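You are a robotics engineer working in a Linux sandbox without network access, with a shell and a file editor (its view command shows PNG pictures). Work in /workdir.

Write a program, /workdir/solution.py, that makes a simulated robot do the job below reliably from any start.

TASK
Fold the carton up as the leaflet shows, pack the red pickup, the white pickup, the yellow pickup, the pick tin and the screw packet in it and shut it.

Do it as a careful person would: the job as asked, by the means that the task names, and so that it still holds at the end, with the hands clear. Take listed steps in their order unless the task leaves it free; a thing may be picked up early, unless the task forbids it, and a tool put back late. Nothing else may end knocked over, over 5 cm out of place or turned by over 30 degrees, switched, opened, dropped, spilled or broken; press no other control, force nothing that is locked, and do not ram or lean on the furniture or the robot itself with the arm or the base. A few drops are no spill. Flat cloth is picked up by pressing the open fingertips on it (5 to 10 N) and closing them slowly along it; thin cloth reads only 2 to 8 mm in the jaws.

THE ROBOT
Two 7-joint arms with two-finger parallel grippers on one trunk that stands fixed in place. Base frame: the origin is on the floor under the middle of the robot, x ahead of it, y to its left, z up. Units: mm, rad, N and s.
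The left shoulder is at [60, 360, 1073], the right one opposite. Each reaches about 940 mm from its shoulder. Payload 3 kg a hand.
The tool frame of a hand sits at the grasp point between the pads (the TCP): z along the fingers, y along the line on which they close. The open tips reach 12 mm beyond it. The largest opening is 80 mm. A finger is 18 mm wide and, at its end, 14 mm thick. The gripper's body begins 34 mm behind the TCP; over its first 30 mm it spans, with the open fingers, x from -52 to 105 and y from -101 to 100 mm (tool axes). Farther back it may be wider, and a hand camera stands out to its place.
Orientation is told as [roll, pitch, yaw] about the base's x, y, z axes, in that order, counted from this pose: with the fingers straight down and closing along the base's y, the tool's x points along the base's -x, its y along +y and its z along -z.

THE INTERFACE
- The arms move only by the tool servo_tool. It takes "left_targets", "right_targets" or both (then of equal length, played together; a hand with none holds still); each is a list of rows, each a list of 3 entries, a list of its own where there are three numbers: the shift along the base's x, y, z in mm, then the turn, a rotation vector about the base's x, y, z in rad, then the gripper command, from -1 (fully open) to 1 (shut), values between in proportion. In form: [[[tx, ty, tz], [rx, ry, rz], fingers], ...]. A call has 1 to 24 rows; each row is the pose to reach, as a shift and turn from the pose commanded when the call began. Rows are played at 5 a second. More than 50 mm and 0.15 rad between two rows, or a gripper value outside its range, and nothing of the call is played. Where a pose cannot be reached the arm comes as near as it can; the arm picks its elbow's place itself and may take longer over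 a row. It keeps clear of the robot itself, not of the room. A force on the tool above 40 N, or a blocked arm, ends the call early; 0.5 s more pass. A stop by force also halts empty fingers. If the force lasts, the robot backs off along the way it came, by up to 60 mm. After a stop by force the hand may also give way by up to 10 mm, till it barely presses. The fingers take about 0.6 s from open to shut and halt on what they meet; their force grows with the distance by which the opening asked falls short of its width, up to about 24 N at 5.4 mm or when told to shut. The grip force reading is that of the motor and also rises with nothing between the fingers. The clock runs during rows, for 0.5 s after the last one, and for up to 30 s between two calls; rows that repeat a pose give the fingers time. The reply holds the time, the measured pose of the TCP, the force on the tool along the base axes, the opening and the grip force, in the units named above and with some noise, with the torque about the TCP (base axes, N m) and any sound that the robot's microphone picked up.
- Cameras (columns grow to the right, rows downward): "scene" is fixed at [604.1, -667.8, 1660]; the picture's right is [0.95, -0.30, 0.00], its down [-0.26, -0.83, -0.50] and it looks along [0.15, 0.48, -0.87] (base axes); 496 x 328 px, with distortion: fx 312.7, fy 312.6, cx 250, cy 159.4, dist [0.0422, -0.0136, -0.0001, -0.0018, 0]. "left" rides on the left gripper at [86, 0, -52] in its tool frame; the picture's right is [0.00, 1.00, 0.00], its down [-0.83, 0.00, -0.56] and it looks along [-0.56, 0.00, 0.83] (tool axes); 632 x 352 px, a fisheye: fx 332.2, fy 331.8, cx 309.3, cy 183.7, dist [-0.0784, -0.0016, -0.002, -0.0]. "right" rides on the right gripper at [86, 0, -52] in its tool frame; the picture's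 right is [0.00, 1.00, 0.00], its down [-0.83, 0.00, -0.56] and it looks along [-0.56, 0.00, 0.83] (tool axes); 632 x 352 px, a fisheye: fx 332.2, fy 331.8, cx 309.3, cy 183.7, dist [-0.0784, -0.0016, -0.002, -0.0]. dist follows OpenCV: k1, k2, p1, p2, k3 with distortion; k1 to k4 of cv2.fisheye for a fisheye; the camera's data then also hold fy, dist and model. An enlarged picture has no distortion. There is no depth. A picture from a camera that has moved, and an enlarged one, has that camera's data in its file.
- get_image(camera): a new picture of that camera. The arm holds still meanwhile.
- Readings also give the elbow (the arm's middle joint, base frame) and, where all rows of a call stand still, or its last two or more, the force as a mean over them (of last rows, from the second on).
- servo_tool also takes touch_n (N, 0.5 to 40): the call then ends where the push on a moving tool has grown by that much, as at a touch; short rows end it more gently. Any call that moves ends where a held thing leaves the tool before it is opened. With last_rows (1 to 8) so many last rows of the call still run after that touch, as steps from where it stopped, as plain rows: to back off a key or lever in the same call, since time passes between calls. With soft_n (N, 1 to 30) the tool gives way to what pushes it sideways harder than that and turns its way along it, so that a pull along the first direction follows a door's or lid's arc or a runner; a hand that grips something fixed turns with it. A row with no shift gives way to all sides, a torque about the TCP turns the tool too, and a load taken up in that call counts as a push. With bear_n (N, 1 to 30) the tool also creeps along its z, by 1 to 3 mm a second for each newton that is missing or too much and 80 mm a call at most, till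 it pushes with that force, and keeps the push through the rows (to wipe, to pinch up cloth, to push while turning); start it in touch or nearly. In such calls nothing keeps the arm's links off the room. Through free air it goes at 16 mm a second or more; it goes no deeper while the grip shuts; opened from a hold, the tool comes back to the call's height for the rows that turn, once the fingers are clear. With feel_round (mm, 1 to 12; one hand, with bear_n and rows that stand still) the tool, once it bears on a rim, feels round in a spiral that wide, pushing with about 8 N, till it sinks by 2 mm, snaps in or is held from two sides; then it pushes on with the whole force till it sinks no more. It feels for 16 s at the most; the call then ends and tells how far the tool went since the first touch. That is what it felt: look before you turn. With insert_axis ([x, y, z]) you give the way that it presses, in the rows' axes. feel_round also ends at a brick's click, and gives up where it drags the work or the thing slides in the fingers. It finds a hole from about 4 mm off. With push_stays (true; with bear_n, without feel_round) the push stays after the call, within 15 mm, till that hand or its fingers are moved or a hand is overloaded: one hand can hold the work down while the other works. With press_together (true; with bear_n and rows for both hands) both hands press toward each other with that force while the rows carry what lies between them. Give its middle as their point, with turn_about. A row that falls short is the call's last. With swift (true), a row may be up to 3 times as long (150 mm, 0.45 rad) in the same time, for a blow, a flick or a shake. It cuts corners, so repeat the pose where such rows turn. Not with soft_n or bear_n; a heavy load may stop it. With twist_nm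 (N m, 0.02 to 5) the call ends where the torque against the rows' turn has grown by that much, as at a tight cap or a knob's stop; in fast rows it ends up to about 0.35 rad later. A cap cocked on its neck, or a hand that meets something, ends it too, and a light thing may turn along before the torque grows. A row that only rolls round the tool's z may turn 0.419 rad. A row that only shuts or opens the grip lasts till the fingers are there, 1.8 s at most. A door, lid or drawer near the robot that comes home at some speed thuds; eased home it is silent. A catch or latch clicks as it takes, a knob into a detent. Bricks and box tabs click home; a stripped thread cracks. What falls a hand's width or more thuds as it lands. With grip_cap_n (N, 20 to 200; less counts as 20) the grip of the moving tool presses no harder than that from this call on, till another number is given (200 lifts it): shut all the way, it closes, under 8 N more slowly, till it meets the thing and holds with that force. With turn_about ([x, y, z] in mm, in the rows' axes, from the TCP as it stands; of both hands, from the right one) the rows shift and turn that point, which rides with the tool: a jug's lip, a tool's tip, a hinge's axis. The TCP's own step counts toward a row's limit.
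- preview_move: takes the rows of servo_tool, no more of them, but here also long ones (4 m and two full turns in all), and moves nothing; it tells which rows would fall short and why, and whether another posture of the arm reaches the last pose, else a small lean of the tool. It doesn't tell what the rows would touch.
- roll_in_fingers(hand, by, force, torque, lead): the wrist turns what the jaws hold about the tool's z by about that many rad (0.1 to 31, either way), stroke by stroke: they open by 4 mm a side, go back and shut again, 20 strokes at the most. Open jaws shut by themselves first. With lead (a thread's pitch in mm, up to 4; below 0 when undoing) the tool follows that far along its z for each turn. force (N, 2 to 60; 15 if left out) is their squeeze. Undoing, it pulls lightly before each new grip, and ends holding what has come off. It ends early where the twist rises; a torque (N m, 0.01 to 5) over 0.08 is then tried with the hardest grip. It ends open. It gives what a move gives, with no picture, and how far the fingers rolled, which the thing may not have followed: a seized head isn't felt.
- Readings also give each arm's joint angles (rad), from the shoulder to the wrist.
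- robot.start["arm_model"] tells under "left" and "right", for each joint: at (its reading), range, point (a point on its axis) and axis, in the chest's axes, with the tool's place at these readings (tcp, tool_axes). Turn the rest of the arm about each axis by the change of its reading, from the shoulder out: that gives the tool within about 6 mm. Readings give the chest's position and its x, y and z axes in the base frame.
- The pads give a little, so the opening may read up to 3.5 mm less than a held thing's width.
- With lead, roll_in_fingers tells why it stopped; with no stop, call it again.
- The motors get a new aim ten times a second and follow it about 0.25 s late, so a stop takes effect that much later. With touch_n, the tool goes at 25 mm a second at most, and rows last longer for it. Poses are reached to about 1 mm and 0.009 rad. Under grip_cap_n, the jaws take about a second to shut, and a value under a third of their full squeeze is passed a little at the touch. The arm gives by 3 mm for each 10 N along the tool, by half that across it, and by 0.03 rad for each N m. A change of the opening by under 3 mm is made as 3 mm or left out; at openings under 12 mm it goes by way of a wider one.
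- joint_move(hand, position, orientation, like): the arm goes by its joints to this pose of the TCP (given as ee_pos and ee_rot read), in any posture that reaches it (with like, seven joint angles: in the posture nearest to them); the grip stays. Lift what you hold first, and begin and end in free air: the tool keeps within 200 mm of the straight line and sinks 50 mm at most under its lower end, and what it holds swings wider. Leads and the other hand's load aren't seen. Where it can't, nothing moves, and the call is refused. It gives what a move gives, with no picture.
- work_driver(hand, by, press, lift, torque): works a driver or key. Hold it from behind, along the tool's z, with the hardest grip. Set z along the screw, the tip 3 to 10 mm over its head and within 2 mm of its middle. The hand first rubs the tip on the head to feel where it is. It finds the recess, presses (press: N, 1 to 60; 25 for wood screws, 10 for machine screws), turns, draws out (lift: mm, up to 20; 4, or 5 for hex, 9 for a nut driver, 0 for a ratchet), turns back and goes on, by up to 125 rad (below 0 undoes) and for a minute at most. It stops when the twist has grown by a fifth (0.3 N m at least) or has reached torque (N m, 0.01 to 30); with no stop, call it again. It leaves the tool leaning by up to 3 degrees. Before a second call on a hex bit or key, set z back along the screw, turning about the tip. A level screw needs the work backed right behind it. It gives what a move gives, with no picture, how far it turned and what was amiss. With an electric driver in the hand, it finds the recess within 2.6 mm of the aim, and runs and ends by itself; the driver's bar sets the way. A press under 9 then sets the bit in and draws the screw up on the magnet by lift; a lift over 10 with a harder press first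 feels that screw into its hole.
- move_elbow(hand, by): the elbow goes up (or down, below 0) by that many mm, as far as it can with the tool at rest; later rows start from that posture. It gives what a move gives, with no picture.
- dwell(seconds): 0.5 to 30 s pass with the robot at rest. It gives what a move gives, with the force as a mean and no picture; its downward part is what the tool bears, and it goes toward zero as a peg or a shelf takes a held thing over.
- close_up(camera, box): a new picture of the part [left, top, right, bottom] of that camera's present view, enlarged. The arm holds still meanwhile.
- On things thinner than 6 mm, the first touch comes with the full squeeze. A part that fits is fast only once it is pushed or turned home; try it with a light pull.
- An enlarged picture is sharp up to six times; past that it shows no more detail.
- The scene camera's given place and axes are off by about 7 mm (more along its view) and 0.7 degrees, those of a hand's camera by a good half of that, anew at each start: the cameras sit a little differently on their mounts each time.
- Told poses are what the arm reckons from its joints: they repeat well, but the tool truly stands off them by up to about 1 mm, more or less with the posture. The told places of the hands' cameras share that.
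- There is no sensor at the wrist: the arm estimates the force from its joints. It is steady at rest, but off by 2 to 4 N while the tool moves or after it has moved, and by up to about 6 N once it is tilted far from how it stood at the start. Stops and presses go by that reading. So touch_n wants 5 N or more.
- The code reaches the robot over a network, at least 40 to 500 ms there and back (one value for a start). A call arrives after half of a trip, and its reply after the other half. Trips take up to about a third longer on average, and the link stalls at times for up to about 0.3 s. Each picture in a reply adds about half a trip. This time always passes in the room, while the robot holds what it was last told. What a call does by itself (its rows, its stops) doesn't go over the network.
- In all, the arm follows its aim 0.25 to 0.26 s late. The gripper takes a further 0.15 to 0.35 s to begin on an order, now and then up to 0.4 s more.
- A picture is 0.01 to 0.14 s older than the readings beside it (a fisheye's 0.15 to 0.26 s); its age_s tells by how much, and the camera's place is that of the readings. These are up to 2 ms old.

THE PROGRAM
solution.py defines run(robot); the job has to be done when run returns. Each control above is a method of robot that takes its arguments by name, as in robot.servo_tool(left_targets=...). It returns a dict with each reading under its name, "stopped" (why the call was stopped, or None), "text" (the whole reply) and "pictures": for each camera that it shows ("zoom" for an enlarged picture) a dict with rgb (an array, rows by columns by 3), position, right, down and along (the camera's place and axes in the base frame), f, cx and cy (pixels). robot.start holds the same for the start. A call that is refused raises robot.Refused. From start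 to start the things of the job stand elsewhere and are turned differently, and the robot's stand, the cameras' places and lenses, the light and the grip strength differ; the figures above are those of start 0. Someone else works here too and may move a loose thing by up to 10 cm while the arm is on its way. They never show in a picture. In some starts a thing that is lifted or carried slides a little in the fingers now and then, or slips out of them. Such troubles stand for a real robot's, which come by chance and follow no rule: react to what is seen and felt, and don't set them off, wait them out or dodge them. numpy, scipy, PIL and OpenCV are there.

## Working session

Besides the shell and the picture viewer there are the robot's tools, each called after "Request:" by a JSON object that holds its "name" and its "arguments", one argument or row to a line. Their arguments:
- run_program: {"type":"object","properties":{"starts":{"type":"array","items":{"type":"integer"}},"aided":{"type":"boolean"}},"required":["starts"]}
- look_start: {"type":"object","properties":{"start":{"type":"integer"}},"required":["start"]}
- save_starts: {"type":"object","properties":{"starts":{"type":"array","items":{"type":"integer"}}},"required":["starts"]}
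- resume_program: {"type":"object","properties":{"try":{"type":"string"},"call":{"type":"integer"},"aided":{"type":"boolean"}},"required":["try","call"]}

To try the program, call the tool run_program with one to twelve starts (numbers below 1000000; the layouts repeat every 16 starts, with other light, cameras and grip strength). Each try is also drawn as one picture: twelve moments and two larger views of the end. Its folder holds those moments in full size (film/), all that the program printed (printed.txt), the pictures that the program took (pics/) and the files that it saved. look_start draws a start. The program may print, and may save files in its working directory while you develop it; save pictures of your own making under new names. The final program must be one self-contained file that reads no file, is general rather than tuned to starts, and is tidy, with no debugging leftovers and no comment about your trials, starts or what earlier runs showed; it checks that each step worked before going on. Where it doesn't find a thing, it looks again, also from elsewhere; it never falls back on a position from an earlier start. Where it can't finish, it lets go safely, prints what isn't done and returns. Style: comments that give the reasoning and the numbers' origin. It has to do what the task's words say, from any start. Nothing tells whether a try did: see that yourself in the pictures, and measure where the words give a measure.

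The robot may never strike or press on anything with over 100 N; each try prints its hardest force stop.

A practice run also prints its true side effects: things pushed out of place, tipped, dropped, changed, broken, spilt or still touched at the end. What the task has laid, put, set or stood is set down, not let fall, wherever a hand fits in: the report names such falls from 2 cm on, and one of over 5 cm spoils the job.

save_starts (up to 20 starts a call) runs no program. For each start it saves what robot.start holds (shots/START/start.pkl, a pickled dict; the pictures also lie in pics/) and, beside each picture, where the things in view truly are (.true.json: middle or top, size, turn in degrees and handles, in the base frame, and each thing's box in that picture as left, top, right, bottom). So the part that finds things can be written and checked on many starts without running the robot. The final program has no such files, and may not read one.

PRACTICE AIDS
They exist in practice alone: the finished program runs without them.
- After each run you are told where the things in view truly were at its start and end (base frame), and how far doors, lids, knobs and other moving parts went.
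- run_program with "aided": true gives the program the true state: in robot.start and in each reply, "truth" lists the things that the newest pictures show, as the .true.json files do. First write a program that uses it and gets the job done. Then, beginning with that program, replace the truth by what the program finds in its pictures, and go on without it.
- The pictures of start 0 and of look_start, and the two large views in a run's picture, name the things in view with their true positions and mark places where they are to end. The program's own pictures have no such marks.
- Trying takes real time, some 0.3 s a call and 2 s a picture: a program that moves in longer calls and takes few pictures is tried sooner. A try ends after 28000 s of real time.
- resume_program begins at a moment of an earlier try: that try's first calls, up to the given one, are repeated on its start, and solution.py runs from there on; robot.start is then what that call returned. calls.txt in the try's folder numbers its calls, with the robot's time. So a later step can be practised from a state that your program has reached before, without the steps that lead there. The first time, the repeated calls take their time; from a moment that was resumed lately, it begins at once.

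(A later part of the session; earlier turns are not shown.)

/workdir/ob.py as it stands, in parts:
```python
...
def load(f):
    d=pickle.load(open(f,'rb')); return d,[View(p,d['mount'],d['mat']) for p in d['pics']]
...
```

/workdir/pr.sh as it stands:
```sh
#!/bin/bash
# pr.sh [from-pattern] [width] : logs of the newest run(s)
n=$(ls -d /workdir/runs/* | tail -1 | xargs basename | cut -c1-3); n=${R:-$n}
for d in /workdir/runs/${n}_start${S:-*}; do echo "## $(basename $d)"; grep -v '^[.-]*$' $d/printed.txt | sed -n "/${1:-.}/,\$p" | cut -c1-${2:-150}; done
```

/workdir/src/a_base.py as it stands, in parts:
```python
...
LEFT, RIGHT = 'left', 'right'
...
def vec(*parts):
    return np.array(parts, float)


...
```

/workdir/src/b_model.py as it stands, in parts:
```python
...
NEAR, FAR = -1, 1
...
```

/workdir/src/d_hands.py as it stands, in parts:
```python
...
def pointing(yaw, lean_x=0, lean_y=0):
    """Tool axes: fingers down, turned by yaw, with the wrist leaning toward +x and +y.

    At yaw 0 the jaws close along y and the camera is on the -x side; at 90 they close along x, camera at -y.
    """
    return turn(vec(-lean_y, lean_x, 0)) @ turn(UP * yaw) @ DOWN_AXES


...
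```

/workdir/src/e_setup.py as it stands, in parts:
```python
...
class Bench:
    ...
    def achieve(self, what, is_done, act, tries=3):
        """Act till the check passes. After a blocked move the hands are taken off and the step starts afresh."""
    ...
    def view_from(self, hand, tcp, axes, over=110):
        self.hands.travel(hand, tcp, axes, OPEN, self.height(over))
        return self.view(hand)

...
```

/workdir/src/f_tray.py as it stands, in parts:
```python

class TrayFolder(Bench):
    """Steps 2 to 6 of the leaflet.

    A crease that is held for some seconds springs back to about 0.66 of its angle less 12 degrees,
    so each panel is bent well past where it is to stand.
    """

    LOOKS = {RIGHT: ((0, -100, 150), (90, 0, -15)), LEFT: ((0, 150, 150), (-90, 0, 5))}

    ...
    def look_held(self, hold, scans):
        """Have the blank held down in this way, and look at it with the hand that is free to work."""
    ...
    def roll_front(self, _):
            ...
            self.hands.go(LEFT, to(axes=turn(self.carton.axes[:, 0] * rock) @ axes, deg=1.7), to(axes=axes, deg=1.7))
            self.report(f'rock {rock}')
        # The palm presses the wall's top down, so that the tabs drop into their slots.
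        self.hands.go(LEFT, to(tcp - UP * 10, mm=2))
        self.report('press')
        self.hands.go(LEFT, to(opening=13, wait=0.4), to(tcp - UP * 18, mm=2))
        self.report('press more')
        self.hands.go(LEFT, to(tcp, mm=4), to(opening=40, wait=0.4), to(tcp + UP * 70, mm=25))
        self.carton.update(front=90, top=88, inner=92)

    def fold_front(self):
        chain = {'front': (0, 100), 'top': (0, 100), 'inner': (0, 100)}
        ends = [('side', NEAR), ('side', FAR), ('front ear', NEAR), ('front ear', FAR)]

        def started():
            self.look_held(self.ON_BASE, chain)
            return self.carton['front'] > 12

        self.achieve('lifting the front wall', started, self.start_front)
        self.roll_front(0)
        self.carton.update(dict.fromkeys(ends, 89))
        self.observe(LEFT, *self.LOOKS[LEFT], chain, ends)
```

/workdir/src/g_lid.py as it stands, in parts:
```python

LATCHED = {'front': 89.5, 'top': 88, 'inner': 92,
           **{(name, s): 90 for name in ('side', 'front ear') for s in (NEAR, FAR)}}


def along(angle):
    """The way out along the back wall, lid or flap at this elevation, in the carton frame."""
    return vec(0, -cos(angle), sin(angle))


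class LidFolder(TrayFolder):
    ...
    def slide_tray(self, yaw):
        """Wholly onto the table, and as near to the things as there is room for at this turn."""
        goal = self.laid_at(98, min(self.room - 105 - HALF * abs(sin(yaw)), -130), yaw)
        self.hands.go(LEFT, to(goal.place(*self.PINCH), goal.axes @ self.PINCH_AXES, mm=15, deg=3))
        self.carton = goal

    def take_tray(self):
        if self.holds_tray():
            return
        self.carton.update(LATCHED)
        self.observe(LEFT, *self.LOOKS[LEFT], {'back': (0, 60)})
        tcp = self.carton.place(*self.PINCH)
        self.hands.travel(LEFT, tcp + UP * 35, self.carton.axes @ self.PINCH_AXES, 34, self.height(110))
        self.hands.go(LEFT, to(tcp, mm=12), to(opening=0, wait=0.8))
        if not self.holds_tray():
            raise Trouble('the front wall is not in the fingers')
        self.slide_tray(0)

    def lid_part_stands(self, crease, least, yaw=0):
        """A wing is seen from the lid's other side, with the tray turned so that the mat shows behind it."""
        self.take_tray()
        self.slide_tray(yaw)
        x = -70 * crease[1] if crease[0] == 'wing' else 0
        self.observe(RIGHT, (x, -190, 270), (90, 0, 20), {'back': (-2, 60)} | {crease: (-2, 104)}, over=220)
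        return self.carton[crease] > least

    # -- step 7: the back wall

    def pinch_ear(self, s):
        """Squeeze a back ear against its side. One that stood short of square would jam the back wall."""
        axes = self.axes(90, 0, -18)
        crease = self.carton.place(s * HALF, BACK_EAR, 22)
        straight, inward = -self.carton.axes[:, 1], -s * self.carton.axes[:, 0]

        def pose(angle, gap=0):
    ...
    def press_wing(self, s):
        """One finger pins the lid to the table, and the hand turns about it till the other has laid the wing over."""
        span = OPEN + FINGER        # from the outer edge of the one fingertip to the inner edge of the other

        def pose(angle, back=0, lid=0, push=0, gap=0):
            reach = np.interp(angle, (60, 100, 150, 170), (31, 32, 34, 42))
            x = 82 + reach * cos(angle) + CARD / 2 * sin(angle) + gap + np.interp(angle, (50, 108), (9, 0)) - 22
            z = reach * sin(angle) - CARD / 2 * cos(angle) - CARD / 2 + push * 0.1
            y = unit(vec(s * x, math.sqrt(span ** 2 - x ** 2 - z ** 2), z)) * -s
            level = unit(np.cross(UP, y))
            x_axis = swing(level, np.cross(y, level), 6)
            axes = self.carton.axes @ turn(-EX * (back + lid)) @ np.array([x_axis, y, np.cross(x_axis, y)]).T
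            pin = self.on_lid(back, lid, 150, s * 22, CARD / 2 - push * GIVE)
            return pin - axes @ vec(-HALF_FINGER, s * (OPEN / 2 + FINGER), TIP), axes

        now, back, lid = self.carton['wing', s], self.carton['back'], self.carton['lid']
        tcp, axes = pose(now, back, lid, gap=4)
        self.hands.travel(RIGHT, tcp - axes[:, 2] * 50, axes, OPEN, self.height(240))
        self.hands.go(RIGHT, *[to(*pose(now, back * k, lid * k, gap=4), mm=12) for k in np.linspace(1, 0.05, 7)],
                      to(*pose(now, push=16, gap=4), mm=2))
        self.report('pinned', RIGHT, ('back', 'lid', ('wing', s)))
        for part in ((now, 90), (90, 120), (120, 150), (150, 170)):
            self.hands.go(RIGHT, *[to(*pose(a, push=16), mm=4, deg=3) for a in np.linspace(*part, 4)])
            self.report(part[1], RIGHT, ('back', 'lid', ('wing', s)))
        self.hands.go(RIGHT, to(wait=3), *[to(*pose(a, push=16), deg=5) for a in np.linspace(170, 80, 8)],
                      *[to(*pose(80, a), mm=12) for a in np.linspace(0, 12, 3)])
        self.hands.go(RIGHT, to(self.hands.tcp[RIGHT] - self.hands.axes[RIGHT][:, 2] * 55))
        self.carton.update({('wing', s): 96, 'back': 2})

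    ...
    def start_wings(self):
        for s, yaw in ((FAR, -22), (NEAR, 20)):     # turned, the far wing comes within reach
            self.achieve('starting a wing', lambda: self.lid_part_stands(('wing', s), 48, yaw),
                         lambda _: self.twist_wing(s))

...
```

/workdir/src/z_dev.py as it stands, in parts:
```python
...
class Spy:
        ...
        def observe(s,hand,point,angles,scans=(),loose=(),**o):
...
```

Request:
{"name": "resume_program", "arguments": {
  "try": "073_start15",
  "call": 241,
  "aided": true
}}

```text
start 15: the program crashed; ended at 641 s after 49 calls; force stops 0; side effects: px box front is still touched; px box inner is still touched; picture: runs/074_start15/film.png
truly, at the start (base frame, mm): carton middle [699.0, -320.0, 741.0], turned 163.0 degrees; red pickup middle [829.0, 22.0, 758.0], turned -86.0 degrees; carton inside top [699.0, -321.0, 743.0], turned 163.0 degrees; white pickup middle [771.0, 15.0, 758.0], turned -95.0 degrees; yellow pickup middle [713.0, 7.0, 758.0], turned -88.0 degrees; pick tin middle [640.0, 54.0, 757.0], turned -80.0 degrees; screw packet middle [639.0, -26.0, 757.0], turned -96.0 degrees; grey t-shirt middle [715.0, 306.0, 781.0], its own corners (two of the hem, then the upper outer ends) [[579.0, 350.0, 742.0], [715.0, 324.0, 741.0], [629.0, 229.0, 743.0], [645.0, 384.0, 741.0]], the middle of its top edge [854.0, 297.0, 749.0], 13% lying open; packing board middle [724.0, 13.0, 744.0], turned -90.0 degrees; carton right back ear middle [560.0, -393.0, 741.0], turned to 0.0 degrees (shut 90.0, open 0.0); carton right side middle [593.0, -287.0, 741.0], turned to 0.0 degrees (shut 90.0, open 0.0); carton right lid wing middle [538.0, -501.0, 741.0],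 turned to 0.0 degrees (shut 90.0, open 0.0); carton right front ear middle [626.0, -179.0, 741.0], turned to -0.0 degrees (shut 90.0, open 0.0); carton back wall middle [666.0, -426.0, 741.0], turned to -0.0 degrees (shut 90.0, open 0.0); carton inner wall middle [748.0, -160.0, 741.0], turned to 0.0 degrees (shut 90.0, open 0.0); carton lid middle [635.0, -527.0, 741.0], turned to -0.0 degrees (shut 90.0, open 0.0)
truly, at the end (base frame, mm): carton middle [628.0, -175.0, 742.0], turned 180.0 degrees; red pickup middle [829.0, 22.0, 758.0], turned -86.0 degrees; carton inside top [628.0, -177.0, 743.0], turned 180.0 degrees; white pickup middle [771.0, 15.0, 758.0], turned -95.0 degrees; yellow pickup middle [713.0, 7.0, 758.0], turned -88.0 degrees; pick tin middle [640.0, 54.0, 757.0], turned -80.0 degrees; screw packet middle [639.0, -26.0, 757.0], turned -96.0 degrees; carton wall top middle [629.0, -92.0, 791.0], turned to 87.9 degrees (shut 90.0, open 0.0); carton inner wall middle [629.0, -95.0, 767.0], turned to 92.6 degrees (shut 90.0, open 0.0); carton front wall middle [629.0, -88.0, 766.0], turned to 89.5 degrees (shut 90.0, open 0.0); carton left side middle [715.0, -176.0, 766.0], turned to 90.0 degrees (shut 90.0, open 0.0); carton right side middle [542.0, -175.0, 766.0], turned to 91.2 degrees (shut 90.0, open 0.0); packing board middle [724.0, 13.0, 744.0], turned -90.0 degrees; carton right back ear middle [569.0, -256.0, 765.0], turned to 94.4 degrees (shut 90.0, open 0.0); carton left back ear middle [687.0, -257.0, 766.0], turned to 93.4 degrees (shut 90.0, open 0.0); carton back wall middle [628.0, -286.0, 743.0], turned to 3.1 degrees (shut 90.0, open 0.0)
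truly, parts that move: carton right back ear turns from 90 (shut) to 0 (open) degrees: 0 at the start, 0 to 163.4 on the way, 94.4 at the end; carton right side turns from 90 (shut) to 0 (open) degrees: 0 at the start, 0 to 91.6 on the way, 91.2 at the end; carton right lid wing turns from 90 (shut) to 0 (open) degrees: 0 at the start, -1.8 to 170.2 on the way, 98.2 at the end; carton right front ear turns from 90 (shut) to 0 (open) degrees: -0 at the start, -0 to 90 on the way, 89.6 at the end; carton back wall turns from 90 (shut) to 0 (open) degrees: -0 at the start, -0.1 to 34.8 on the way, 3.1 at the end; carton inner wall turns from 90 (shut) to 0 (open) degrees: 0 at the start, 0 to 92.6 on the way, 92.6 at the end; carton lid turns from 90 (shut) to 0 (open) degrees: -0 at the start, -4.2 to 12.9 on the way, -1.2 at the end; carton wall top turns from 90 (shut) to 0 (open) degrees: 88.5 at the start, 87.9 to 88.6 on the way, 87.9 at the end
restored 073_start15 start_wings
== start_wings call 241 t522
  see245 r q0.81 631 -208 -22.7 err 2.5 -1.1 -0.7 BA36/53 Wf-0/0
   grip e[1 -0 0] F[-1 -2 1] w3 BA36 LI-1 Wf-1 d -3 1 1
   turned e[0 -0 0] F[1 -1 3] w3 BA34 LI1 Wf109 d -3 1 1
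  see254 r q0.80 631 -208 -22.9 err 2.7 -1.2 -0.9 BA35/35 Wf56/58
  see258 r q0.81 630 -202 18.9 err 2.1 3.1 -1.1 BA34/52 Wn-2/-0
   grip e[0 0 1] F[-1 -1 3] w3 BA37 LI-3 Wn-2 d -2 -3 1
   turned e[0 -0 0] F[-2 1 0] w3 BA37 LI-4 Wn110 d -2 -3 0
  see268 r q0.75 630 -202 18.9 err 2.1 2.6 -1.1 BA35/37 Wn64/58
== fold_wings call 268 t595
  see272 r q0.77 630 -203 18.9 err 2.1 2.3 -1.1 BA35/37 Wn64/58
   pinned e[1 0 6] F[-4 2 13] w79 BA1 LI-2 Wn59 d -2 -2 1
   90 e[2 -1 6] F[-2 -3 10] w79 BA0 LI-0 Wn93 d -2 -2 1
   120 e[2 -1 6] F[-2 -2 10] w79 BA0 LI-0 Wn123 d -2 -2 1
   150 e[2 -1 6] F[-2 -2 10] w79 BA0 LI-0 Wn153 d -2 -2 1
   170 e[3 -1 7] F[-4 -2 12] w79 BA0 LI-0 Wn170 d -2 -2 1
  see286 r q0.80 631 -204 19.0 err 2.8 0.7 -1.0 BA1/1 Wn100/98
  see290 r q0.75 631 -176 -0.8 err 3.2 -0.5 -0.8 BA3/1 Wf-1/58
Traceback (most recent call last):
  File "solution.py", line 1347, in run
    j=dev(LidFolder)(robot); j.stages("fold_back start_wings fold_wings fold_flap end")
                             ~~~~~~~~^^^^^^^^^^^^^^^^^^^^^^^^^^^^^^^^^^^^^^^^^^^^^^^^^^
  File "solution.py", line 1340, in stages
    try: getattr(s,n)()
         ~~~~~~~~~~~~^^
  File "solution.py", line 1247, in fold_wings
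    self.achieve('folding a wing in', lambda: self.lid_part_stands(('wing', s), 89, yaw),
    ~~~~~~~~~~~~^^^^^^^^^^^^^^^^^^^^^^^^^^^^^^^^^^^^^^^^^^^^^^^^^^^^^^^^^^^^^^^^^^^^^^^^^
  File "solution.py", line 658, in achieve
    act(attempt)
    ~~~^^^^^^^^^
  File "solution.py", line 1248, in <lambda>
    lambda _: self.press_wing(s))
              ~~~~~~~~~~~~~~~^^^
  File "solution.py", line 1207, in press_wing
    tcp, axes = pose(now, back, lid, gap=4)
                ~~~~^^^^^^^^^^^^^^^^^^^^^^^
  File "solution.py", line 1199, in pose
    y = unit(vec(s * x, math.sqrt(span ** 2 - x ** 2 - z ** 2), z)) * -s
                        ~~~~~~~~~^^^^^^^^^^^^^^^^^^^^^^^^^^^^^
ValueError: math domain error
```

```bash
cd /workdir && ./pr.sh
```

```text
## 074_start15
restored 073_start15 start_wings
== start_wings call 241 t522
  see245 r q0.81 631 -208 -22.7 err 2.5 -1.1 -0.7 BA36/53 Wf-0/0
   grip e[1 -0 0] F[-1 -2 1] w3 BA36 LI-1 Wf-1 d -3 1 1
   turned e[0 -0 0] F[1 -1 3] w3 BA34 LI1 Wf109 d -3 1 1
  see254 r q0.80 631 -208 -22.9 err 2.7 -1.2 -0.9 BA35/35 Wf56/58
  see258 r q0.81 630 -202 18.9 err 2.1 3.1 -1.1 BA34/52 Wn-2/-0
   grip e[0 0 1] F[-1 -1 3] w3 BA37 LI-3 Wn-2 d -2 -3 1
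   turned e[0 -0 0] F[-2 1 0] w3 BA37 LI-4 Wn110 d -2 -3 0
  see268 r q0.75 630 -202 18.9 err 2.1 2.6 -1.1 BA35/37 Wn64/58
== fold_wings call 268 t595
  see272 r q0.77 630 -203 18.9 err 2.1 2.3 -1.1 BA35/37 Wn64/58
   pinned e[1 0 6] F[-4 2 13] w79 BA1 LI-2 Wn59 d -2 -2 1
   90 e[2 -1 6] F[-2 -3 10] w79 BA0 LI-0 Wn93 d -2 -2 1
   120 e[2 -1 6] F[-2 -2 10] w79 BA0 LI-0 Wn123 d -2 -2 1
   150 e[2 -1 6] F[-2 -2 10] w79 BA0 LI-0 Wn153 d -2 -2 1
   170 e[3 -1 7] F[-4 -2 12] w79 BA0 LI-0 Wn170 d -2 -2 1
  see286 r q0.80 631 -204 19.0 err 2.8 0.7 -1.0 BA1/1 Wn100/98
  see290 r q0.75 631 -176 -0.8 err 3.2 -0.5 -0.8 BA3/1 Wf-1/58
Traceback (most recent call last):
  File "solution.py", line 1347, in run
    j=dev(LidFolder)(robot); j.stages("fold_back start_wings fold_wings fold_flap end")
                             ~~~~~~~~^^^^^^^^^^^^^^^^^^^^^^^^^^^^^^^^^^^^^^^^^^^^^^^^^^
  File "solution.py", line 1340, in stages
    try: getattr(s,n)()
         ~~~~~~~~~~~~^^
  File "solution.py", line 1247, in fold_wings
    self.achieve('folding a wing in', lambda: self.lid_part_stands(('wing', s), 89, yaw),
    ~~~~~~~~~~~~^^^^^^^^^^^^^^^^^^^^^^^^^^^^^^^^^^^^^^^^^^^^^^^^^^^^^^^^^^^^^^^^^^^^^^^^^
  File "solution.py", line 658, in achieve
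    act(attempt)
    ~~~^^^^^^^^^
  File "solution.py", line 1248, in <lambda>
    lambda _: self.press_wing(s))
              ~~~~~~~~~~~~~~~^^^
  File "solution.py", line 1207, in press_wing
    tcp, axes = pose(now, back, lid, gap=4)
                ~~~~^^^^^^^^^^^^^^^^^^^^^^^
  File "solution.py", line 1199, in pose
    y = unit(vec(s * x, math.sqrt(span ** 2 - x ** 2 - z ** 2), z)) * -s
                        ~~~~~~~~~^^^^^^^^^^^^^^^^^^^^^^^^^^^^^
ValueError: math domain error
```

```bash
cd /workdir && cat ob.py; python ob.py draw 074_start15:290 074_start15:272
```

```text
"""ob.py RUNGLOB [stage] : replay saved observations; ob.py file.pkl draws"""
import glob,sys,pickle,time,numpy as np
src=''.join(open(f).read() for f in sorted(glob.glob('/workdir/src/[a-x]_*.py'))); exec(src)
def short(k): return k[:2].upper() if isinstance(k,str) else ''.join(w[0] for w in k[0].split()).upper()+'nf'[k[1]>0]
def load(f):
    d=pickle.load(open(f,'rb')); return d,[View(p,d['mount'],d['mat']) for p in d['pics']]
def draw(v,c,k=2):
    im=cv2.resize(v.picture['rgb'],None,fx=k,fy=k,interpolation=cv2.INTER_CUBIC).copy(); e=Edges(v,c); e.find(3)
    for p,o,w in zip(e.pixel,e.offset,e.weight): cv2.circle(im,tuple(np.int32(p*k+k/2)),2,(0,255,0) if w>.04 and abs(o)<2 else (255,0,0),-1)
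    return im
if __name__=='__main__':
    from PIL import Image
    if sys.argv[1]=='draw':
        ims=[]
        for a in sys.argv[2:]:
            r,n=a.split(':'); d,vs=load(glob.glob(f'runs/*{r}/obs{int(n):04d}.pkl')[0]); c,q=Bench.interpret(vs[:1],Carton(d['prior']),d['scans'],d['loose']); ims.append(draw(vs[0],c,2 if len(sys.argv)<4 else 1))
        if len(ims)>1:
            ims+=[ims[0]*0]*(len(ims)%2); ims=[np.hstack(ims[i:i+2]) for i in range(0,len(ims),2)]
        Image.fromarray(np.vstack(ims)).save('v/a.png'); sys.exit()
    n=0
    for f in sorted(sum([glob.glob(f'runs/{g}/obs*.pkl') for g in sys.argv[1].split(',')],[])):
        d,vs=load(f)
        if not d['true'] or len(sys.argv)>2 and d['stage'] not in sys.argv[2]: continue
        t=d['true']; p=Carton(d['prior'])
        if max(abs(p[k]-t[k]) for k in 'xy')>10: p.update(x=t['x']+3,y=t['y']-3)
        t0=time.time(); c,q=Bench.interpret(vs[:1],p,d['scans'],d['loose']); n+=1
        ks=[*d['scans'],*d['loose']]
        if max(abs(c[k]-t[k]) for k in 'xy')>2.2 or abs(c['yaw']-t['yaw'])>1.3 or any(abs(c[k]-t[k])>5 for k in ks) or q<.6:
            print(f[5:-4].replace('/obs',':'),d['hand'][0],'q%.2f'%q,*['%.1f'%(c[k]-t[k]) for k in('x','y','yaw')],*[f'{short(k)}{c[k]:.0f}/{t[k]:.0f}' for k in ks],'%.1fs'%(time.time()-t0))
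    print(n,'replayed')
```

View /workdir/v/a.png

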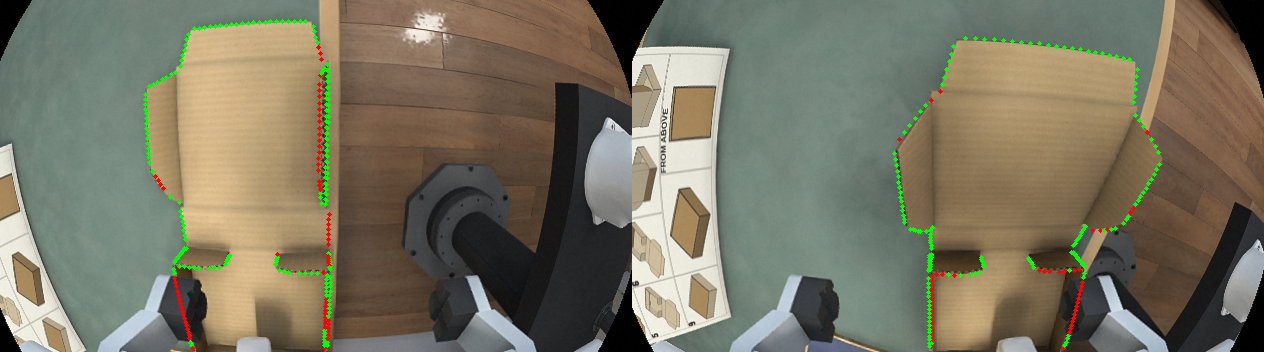

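```bash
cd /workdir && python - <<'E'
s=open('src/g_lid.py').read()
a=s.index("    def lid_part_stands"); b=s.index("    # -- step 7")
s=s[:a]+'''    def lid_part_stands(self, crease, least, yaw=0, x=0, lowest=-2):
        """Look down on the lid from above x, with the tray turned so that the mat shows behind the part."""
        self.take_tray()
        self.slide_tray(yaw)
        self.observe(RIGHT, (x, -190, 270), (90, 0, 20), {'back': (-2, 60)} | {crease: (lowest, 104)}, over=220)
        return self.carton[crease] > least

'''+s[b:]
s=s.replace("self.lid_part_stands(('wing', s), 48, yaw)","self.lid_part_stands(('wing', s), 48, yaw, 50 * s)")
s=s.replace("self.lid_part_stands(('wing', s), 89, yaw)","self.lid_part_stands(('wing', s), 89, yaw, -20 * s, 40)")
s=s.replace("now, back, lid = self.carton['wing', s], self.carton['back'], self.carton['lid']","now, back, lid = max(self.carton['wing', s], 52), self.carton['back'], self.carton['lid']")
open('src/g_lid.py','w').write(s)
E
./mk LidFolder "fold_back start_wings fold_wings fold_flap end"
```

```text
(no output)
```

Request:
{"name": "resume_program", "arguments": {
  "try": "073_start15",
  "call": 241,
  "aided": true
}}

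```text
start 15: the program ran to its end; ended at 740 s after 91 calls; force stops 0; side effects: px box front is still touched; px box inner is still touched; picture: runs/075_start15/film.png
truly, at the start (base frame, mm): carton middle [699.0, -320.0, 741.0], turned 163.0 degrees; red pickup middle [829.0, 22.0, 758.0], turned -86.0 degrees; carton inside top [699.0, -321.0, 743.0], turned 163.0 degrees; white pickup middle [771.0, 15.0, 758.0], turned -95.0 degrees; yellow pickup middle [713.0, 7.0, 758.0], turned -88.0 degrees; pick tin middle [640.0, 54.0, 757.0], turned -80.0 degrees; screw packet middle [639.0, -26.0, 757.0], turned -96.0 degrees; grey t-shirt middle [715.0, 306.0, 781.0], its own corners (two of the hem, then the upper outer ends) [[579.0, 350.0, 742.0], [715.0, 324.0, 741.0], [629.0, 229.0, 743.0], [645.0, 384.0, 741.0]], the middle of its top edge [854.0, 297.0, 749.0], 13% lying open; packing board middle [724.0, 13.0, 744.0], turned -90.0 degrees; carton right back ear middle [560.0, -393.0, 741.0], turned to 0.0 degrees (shut 90.0, open 0.0); carton right side middle [593.0, -287.0, 741.0], turned to 0.0 degrees (shut 90.0, open 0.0); carton right lid wing middle [538.0, -501.0, 741.0], turned to 0.0 degrees (shut 90.0, open 0.0); carton right front ear middle [626.0, -179.0, 741.0], turned to -0.0 degrees (shut 90.0, open 0.0); carton back wall middle [666.0, -426.0, 741.0], turned to -0.0 degrees (shut 90.0, open 0.0); carton inner wall middle [748.0, -160.0, 741.0], turned to 0.0 degrees (shut 90.0, open 0.0); carton lid middle [635.0, -527.0, 741.0], turned to -0.0 degrees (shut 90.0, open 0.0)
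truly, at the end (base frame, mm): carton middle [628.0, -175.0, 742.0], turned 180.0 degrees; red pickup middle [829.0, 22.0, 758.0], turned -86.0 degrees; carton inside top [628.0, -177.0, 743.0], turned 180.0 degrees; white pickup middle [771.0, 15.0, 758.0], turned -95.0 degrees; yellow pickup middle [713.0, 7.0, 758.0], turned -88.0 degrees; pick tin middle [640.0, 54.0, 757.0], turned -80.0 degrees; screw packet middle [639.0, -26.0, 757.0], turned -96.0 degrees; carton wall top middle [629.0, -92.0, 791.0], turned to 87.5 degrees (shut 90.0, open 0.0); carton inner wall middle [629.0, -95.0, 767.0], turned to 93.0 degrees (shut 90.0, open 0.0); carton front wall middle [629.0, -89.0, 766.0], turned to 89.5 degrees (shut 90.0, open 0.0); carton right front ear middle [572.0, -92.0, 766.0], turned to 89.6 degrees (shut 90.0, open 0.0); carton left side middle [715.0, -176.0, 766.0], turned to 89.9 degrees (shut 90.0, open 0.0); carton right side middle [542.0, -175.0, 766.0], turned to 91.1 degrees (shut 90.0, open 0.0); carton lid flap middle [627.0, -434.0, 885.0], turned to 56.3 degrees (shut 90.0, open 0.0); packing board middle [724.0, 13.0, 744.0], turned -90.0 degrees; carton right back ear middle [569.0, -256.0, 765.0], turned to 94.3 degrees (shut 90.0, open 0.0)
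truly, parts that move: carton right back ear turns from 90 (shut) to 0 (open) degrees: 0 at the start, 0 to 94.5 on the way, 94.3 at the end; carton right side turns from 90 (shut) to 0 (open) degrees: 0 at the start, 0 to 91.4 on the way, 91.1 at the end; carton right lid wing turns from 90 (shut) to 0 (open) degrees: 0 at the start, -1.5 to 169.9 on the way, 98.2 at the end; carton right front ear turns from 90 (shut) to 0 (open) degrees: -0 at the start, -0 to 89.6 on the way, 89.6 at the end; carton back wall turns from 90 (shut) to 0 (open) degrees: -0 at the start, -0 to -0 on the way, -0 at the end; carton inner wall turns from 90 (shut) to 0 (open) degrees: 0 at the start, 0 to 93 on the way, 93 at the end; carton lid turns from 90 (shut) to 0 (open) degrees: -0 at the start, -3.6 to 9 on the way, 0.1 at the end; carton wall top turns from 90 (shut) to 0 (open) degrees: 88.2 at the start, 87.5 to 88.2 on the way, 87.5 at the end
104 d -2 0 1
  see332 r q0.79 631 -175 -0.7 err 2.6 -0.2 -0.7 BA36/24 FL55/56
== end call 332 t739
-----------------------------------------------------------------------------------------------------------------------------------------------------------------------------------------------------------------------------------------------------------------------------------------------------------------------------------------------------------------------------------------------------------------------------------------------------------------------------------------------------------------------------------------------------------------------------------------------------------------------------------------------------------------------------------------------------------------------------------------------------------------------------------------------------------------------------------------------------------------------------------------------------------------------------------------------------------------------------------------------------------------------------------------------------------------------------------------------------------------------------------------------------------------------------------------------------------------------------------------------------------------------------------------------------------------------------------------------------------------------------------------------------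-------------------------------------------------------------------------------------------------------------------------------------------------------------------------------------------------------------------------------------------------------------------------------------------------------------------------------------------------------------------------------------------------------------------------------------------------------------------------------------------------------------------------------------------------------------------------------------------------------------------------------------------------------------------------------------------------------------------------------------------------------------------------------------------------------------------------------------------------------------------------------------------------------------------------------------------------------------------------------------------------------------------------------------------------------------------------------------------
```

```bash
cd /workdir && ./pr.sh | grep -v "^   [0-9]\|pinned\|grip\|turned"
```

```text
## 075_start15
restored 074_start15 start_wings
== start_wings call 241 t522
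  see245 r q0.87 630 -208 -22.6 err 2.4 -0.6 -0.6 BA36/53 Wf-2/0
  see254 r q0.87 630 -208 -22.7 err 2.1 -1.2 -0.7 BA35/35 Wf60/58
  see258 r q0.87 631 -204 18.9 err 2.5 1.0 -0.1 BA35/51 Wn-2/-0
  see268 r q0.91 630 -205 19.1 err 2.4 0.4 -0.9 BA36/37 Wn59/58
== fold_wings call 268 t594
  see272 r q0.92 630 -204 19.2 err 2.2 0.8 -0.8 BA35/37 Wn62/58
  see286 r q0.95 630 -204 19.3 err 2.0 1.0 -0.7 BA1/1 Wn99/98
  see290 r q0.76 630 -176 -0.8 err 1.9 -0.5 0.2 BA2/1 Wf59/58
  see303 r q0.77 630 -176 -0.7 err 1.8 -0.7 0.3 BA1/1 Wf99/98
== fold_flap call 303 t671
  see307 r q0.86 630 -176 -0.7 err 2.1 -0.8 0.3 BA1/1
   tilt e[0 -0 -0] F[1 -0 4] w0 BA1 LI-1 FL1 d -1 6 1
   under e[0 -0 -0] F[0 -2 1] w0 BA42 LI-2 FL1 d -1 6 1
   level e[0 -0 0] F[-0 -2 -2] w0 BA26 LI2 FL1 d -2 1 1
   wound 312 ['right'] L[0.83 0.90 -0.18 1.51 0.09 0.64 0.65] R[-1.06 0.64 1.16 2.06 0.30 0.81 -1.76]
   up e[0 -1 0] F[-1 -2 1] w0 BA90 LI9 FL1 d -1 1 1
   wound 314 [] L[0.83 0.90 -0.18 1.51 0.09 0.64 0.65] R[-1.15 0.89 0.88 1.82 0.09 1.00 -2.02]
  see319 r q0.84 631 -175 -0.8 err 1.7 0.1 -0.8 BA38/38
  see323 r q0.82 631 -175 -0.7 err 1.6 -0.2 -0.7 BA38/38 FL2/1
   bent e[0 -0 0] F[-1 -2 -2] w3 BA24 LI0 FL104 d -2 0 1
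  see332 r q0.79 631 -175 -0.7 err 2.6 -0.2 -0.7 BA36/24 FL55/56
== end call 332 t739
```

```bash
cd /workdir; python - <<'E'
import json,glob
for s in range(16):
    T={}
    for f in glob.glob(f'shots/{s}/pics/*.true.json'):
        d=json.load(open(f)); d=d if isinstance(d,list) else d.get('things',d)
        for t in d:
            if not t['name'].startswith('carton'): T[t['name']]=t
    print(s,'; '.join(f"{n.split()[0] if 'pick' in n or 'screw' in n or 'board' in n else n} {t.get('centre',[0,0])[0]:.0f},{t.get('centre',[0,0])[1]:.0f}"+(f"/{t.get('yaw',0):.0f}" if 'pick' in n or 'screw' in n or 'board' in n else '') for n,t in sorted(T.items())))
print([t for n,t in T.items() if 'screw' in n or 'red' in n])
E
cat > src/x_try.py <<'E'


class Try(LidFolder):
    def board(self):
        for tcp, ang in (((720, 130, 950), (-90, 0, -15)), ((720, 100, 1000), (-90, 0, 0)), ((700, 100, 860), (-90, 0, 0))):
            v = self.view_from(LEFT, vec(*tcp), pointing(*ang))
            pickle.dump(dict(pic=v.picture, mount=v.mount, mat=self.mat[LEFT], truth=self.spy.truth), open('it%d.pkl' % self.spy.n, 'wb'))
E
cat mont.py
```

```text
0 grey t-shirt 715,356; pick 696,144/-78; red 886,119/-84; screw 698,64/-94; white 829,109/-93; yellow 771,100/-86
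1 grey t-shirt 765,306; packing 769,92/-88; pick 683,130/-78; red 874,105/-84; screw 686,50/-94; white 816,95/-93; yellow 759,86/-86
2 grey t-shirt 715,456; packing 715,204/86; pick 797,158/96; red 610,202/90; screw 803,238/80; white 668,206/81; yellow 726,210/88
3 grey t-shirt 715,456; packing 722,209/73; pick 791,145/83; red 619,231/77; screw 815,222/67; white 677,221/68; yellow 734,211/75
4 pick 630,213/-64; red 822,235/-70; screw 652,136/-80; white 768,212/-79; yellow 714,188/-72
5 grey t-shirt 715,356; packing 724,110/-109; pick 656,176/-99; red 826,85/-105; screw 630,100/-115; white 769,97/-114; yellow 711,108/-107
6 pick 631,190/-64; red 822,212/-70; screw 653,113/-80; white 769,189/-79; yellow 715,165/-72
7 grey t-shirt 715,356; pick 631,175/-81; red 820,141/-87; screw 629,95/-97; white 762,134/-96; yellow 704,127/-89
8 grey t-shirt 715,456; pick 656,213/-88; red 840,157/-94; screw 645,133/-104; white 781,157/-103; yellow 723,157/-96
9 grey t-shirt 715,356; packing 720,85/-78; pick 628,107/-68; red 820,116/-74; screw 644,28/-84; white 765,96/-83; yellow 710,77/-76
10 grey t-shirt 715,356; packing 795,118/101; pick 886,95/111; red 694,89/105; screw 871,173/95; white 749,108/96; yellow 805,126/103
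11 grey t-shirt 715,356; packing 713,104/73; pick 782,40/83; red 610,125/77; screw 806,117/67; white 668,116/68; yellow 725,106/75
12 pick 868,63/100; red 678,94/94; screw 868,143/84; white 736,102/85; yellow 794,109/92
13 grey t-shirt 715,356; packing 728,98/-85; pick 640,131/-75; red 832,117/-81; screw 647,51/-91; white 775,104/-90; yellow 717,91/-83
14 grey t-shirt 715,356; packing 700,108/86; pick 782,62/96; red 594,105/90; screw 787,142/80; white 653,109/81; yellow 711,113/88
15 grey t-shirt 715,306; packing 724,13/-90; pick 640,54/-80; red 829,22/-86; screw 639,-26/-96; white 771,15/-95; yellow 713,7/-88
[{'name': 'red pickup', 'centre': [829.0, 22.0, 758.0], 'size': [80.0, 20.0, 17.0], 'yaw': -86.0, 'tilt': 0, 'foot_top_z': [749.0, 766.0], 'box': [175, 223, 238, 249]}, {'name': 'screw packet', 'centre': [639.0, -26.0, 757.0], 'size': [52.0, 36.0, 16.0], 'yaw': -96.0, 'tilt': 0, 'foot_top_z': [749.0, 765.0], 'box': [99, 58, 160, 112]}]
import sys,glob,numpy as np,cv2
from PIL import Image
def mont(files,cols=3,out='v/a.png',scale=1):
    ims=[np.array(Image.open(f).convert('RGB')) for f in files]
    H=max(i.shape[0] for i in ims); W=max(i.shape[1] for i in ims)
    o=[]
    for f,i in zip(files,ims):
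        z=np.zeros((H,W,3),np.uint8); z[:i.shape[0],:i.shape[1]]=i; cv2.putText(z,f.split('/')[-1][:-4],(4,14),0,.5,(255,0,0),1); o.append(z)
    cols=min(cols,len(o))
    while len(o)%cols: o.append(o[0]*0)
    m=np.vstack([np.hstack(o[i:i+cols]) for i in range(0,len(o),cols)])
    if scale!=1: m=cv2.resize(m,None,fx=scale,fy=scale,interpolation=cv2.INTER_AREA)
    Image.fromarray(m).save(out)
if __name__=='__main__':
    run=sys.argv[1] if len(sys.argv)>1 and sys.argv[1]!='-' else sorted(glob.glob('runs/*'))[-1]
    if not run.startswith('runs'): run=glob.glob(f'runs/{int(run):03d}_*')[0]
    pat=sys.argv[2] if len(sys.argv)>2 else '*'
    fs=[f for f in sorted(glob.glob(f'{run}/pics/{pat}.png')) if '/000_' not in f]
    if len(sys.argv)>3: fs=eval('fs['+sys.argv[3]+']')
    print(run,len(fs)); mont(fs,cols=int(sys.argv[4]) if len(sys.argv)>4 else (2 if len(fs)<5 else 3),scale=float(sys.argv[5]) if len(sys.argv)>5 else (1 if len(fs)<5 else .8))
```

```bash
cd /workdir && python - <<'E'
s=open('src/f_tray.py').read()
a=s.index("    def fold_front(self):")
s=s[:a]+'''    def fold_front(self):
        chain = dict.fromkeys(('front', 'top', 'inner'), (0, 100))

        def started():
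            self.look_held(self.ON_BASE, chain)
            return self.carton['front'] > 12

        def latched():
            if self.carton['inner'] > 80:       # if the tabs had missed, the three panels would have sprung open
                self.observe(LEFT, *self.LOOKS[LEFT], chain)
            return sum(self.carton[name] for name in chain) > 240

        self.achieve('lifting the front wall', started, self.start_front)
        self.achieve('rolling the front wall over', latched, self.roll_front, tries=1)
        self.carton.update(LATCHED)
'''
s=s.replace("        self.carton.update(front=90, top=88, inner=92)\n","        self.carton.update(LATCHED)\n")
s=s.replace("class TrayFolder(Bench):","""
LATCHED = {'front': 89.5, 'top': 88, 'inner': 92,
           **{(name, s): 90 for name in ('side', 'front ear') for s in (NEAR, FAR)}}


class TrayFolder(Bench):""")
open('src/f_tray.py','w').write(s)
s=open('src/g_lid.py').read()
a=s.index("LATCHED ="); b=s.index("def along(")
s=s[:a]+s[b:]
s=s.replace("        self.carton.update(LATCHED)\n","")
open('src/g_lid.py','w').write(s)
E
cat > src/x_try.py <<'E'


class Try(LidFolder):
    def board(self):
        for tcp, ang in (((720, 130, 950), (-90, 0, -15)), ((720, 100, 1000), (-90, 0, 0)), ((700, 100, 860), (-90, 0, 0))):
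            v = self.view_from(LEFT, vec(*tcp), pointing(*ang))
            pickle.dump(dict(pic=v.picture, mount=v.mount, mat=self.mat[LEFT], truth=self.spy.truth), open('it%d.pkl' % self.spy.n, 'wb'))
E
./mk Try "survey lay_blank calibrate_left board fold_sides fold_ears stand_sides fold_front fold_back start_wings fold_wings fold_flap end"
```

```text
(no output)
```

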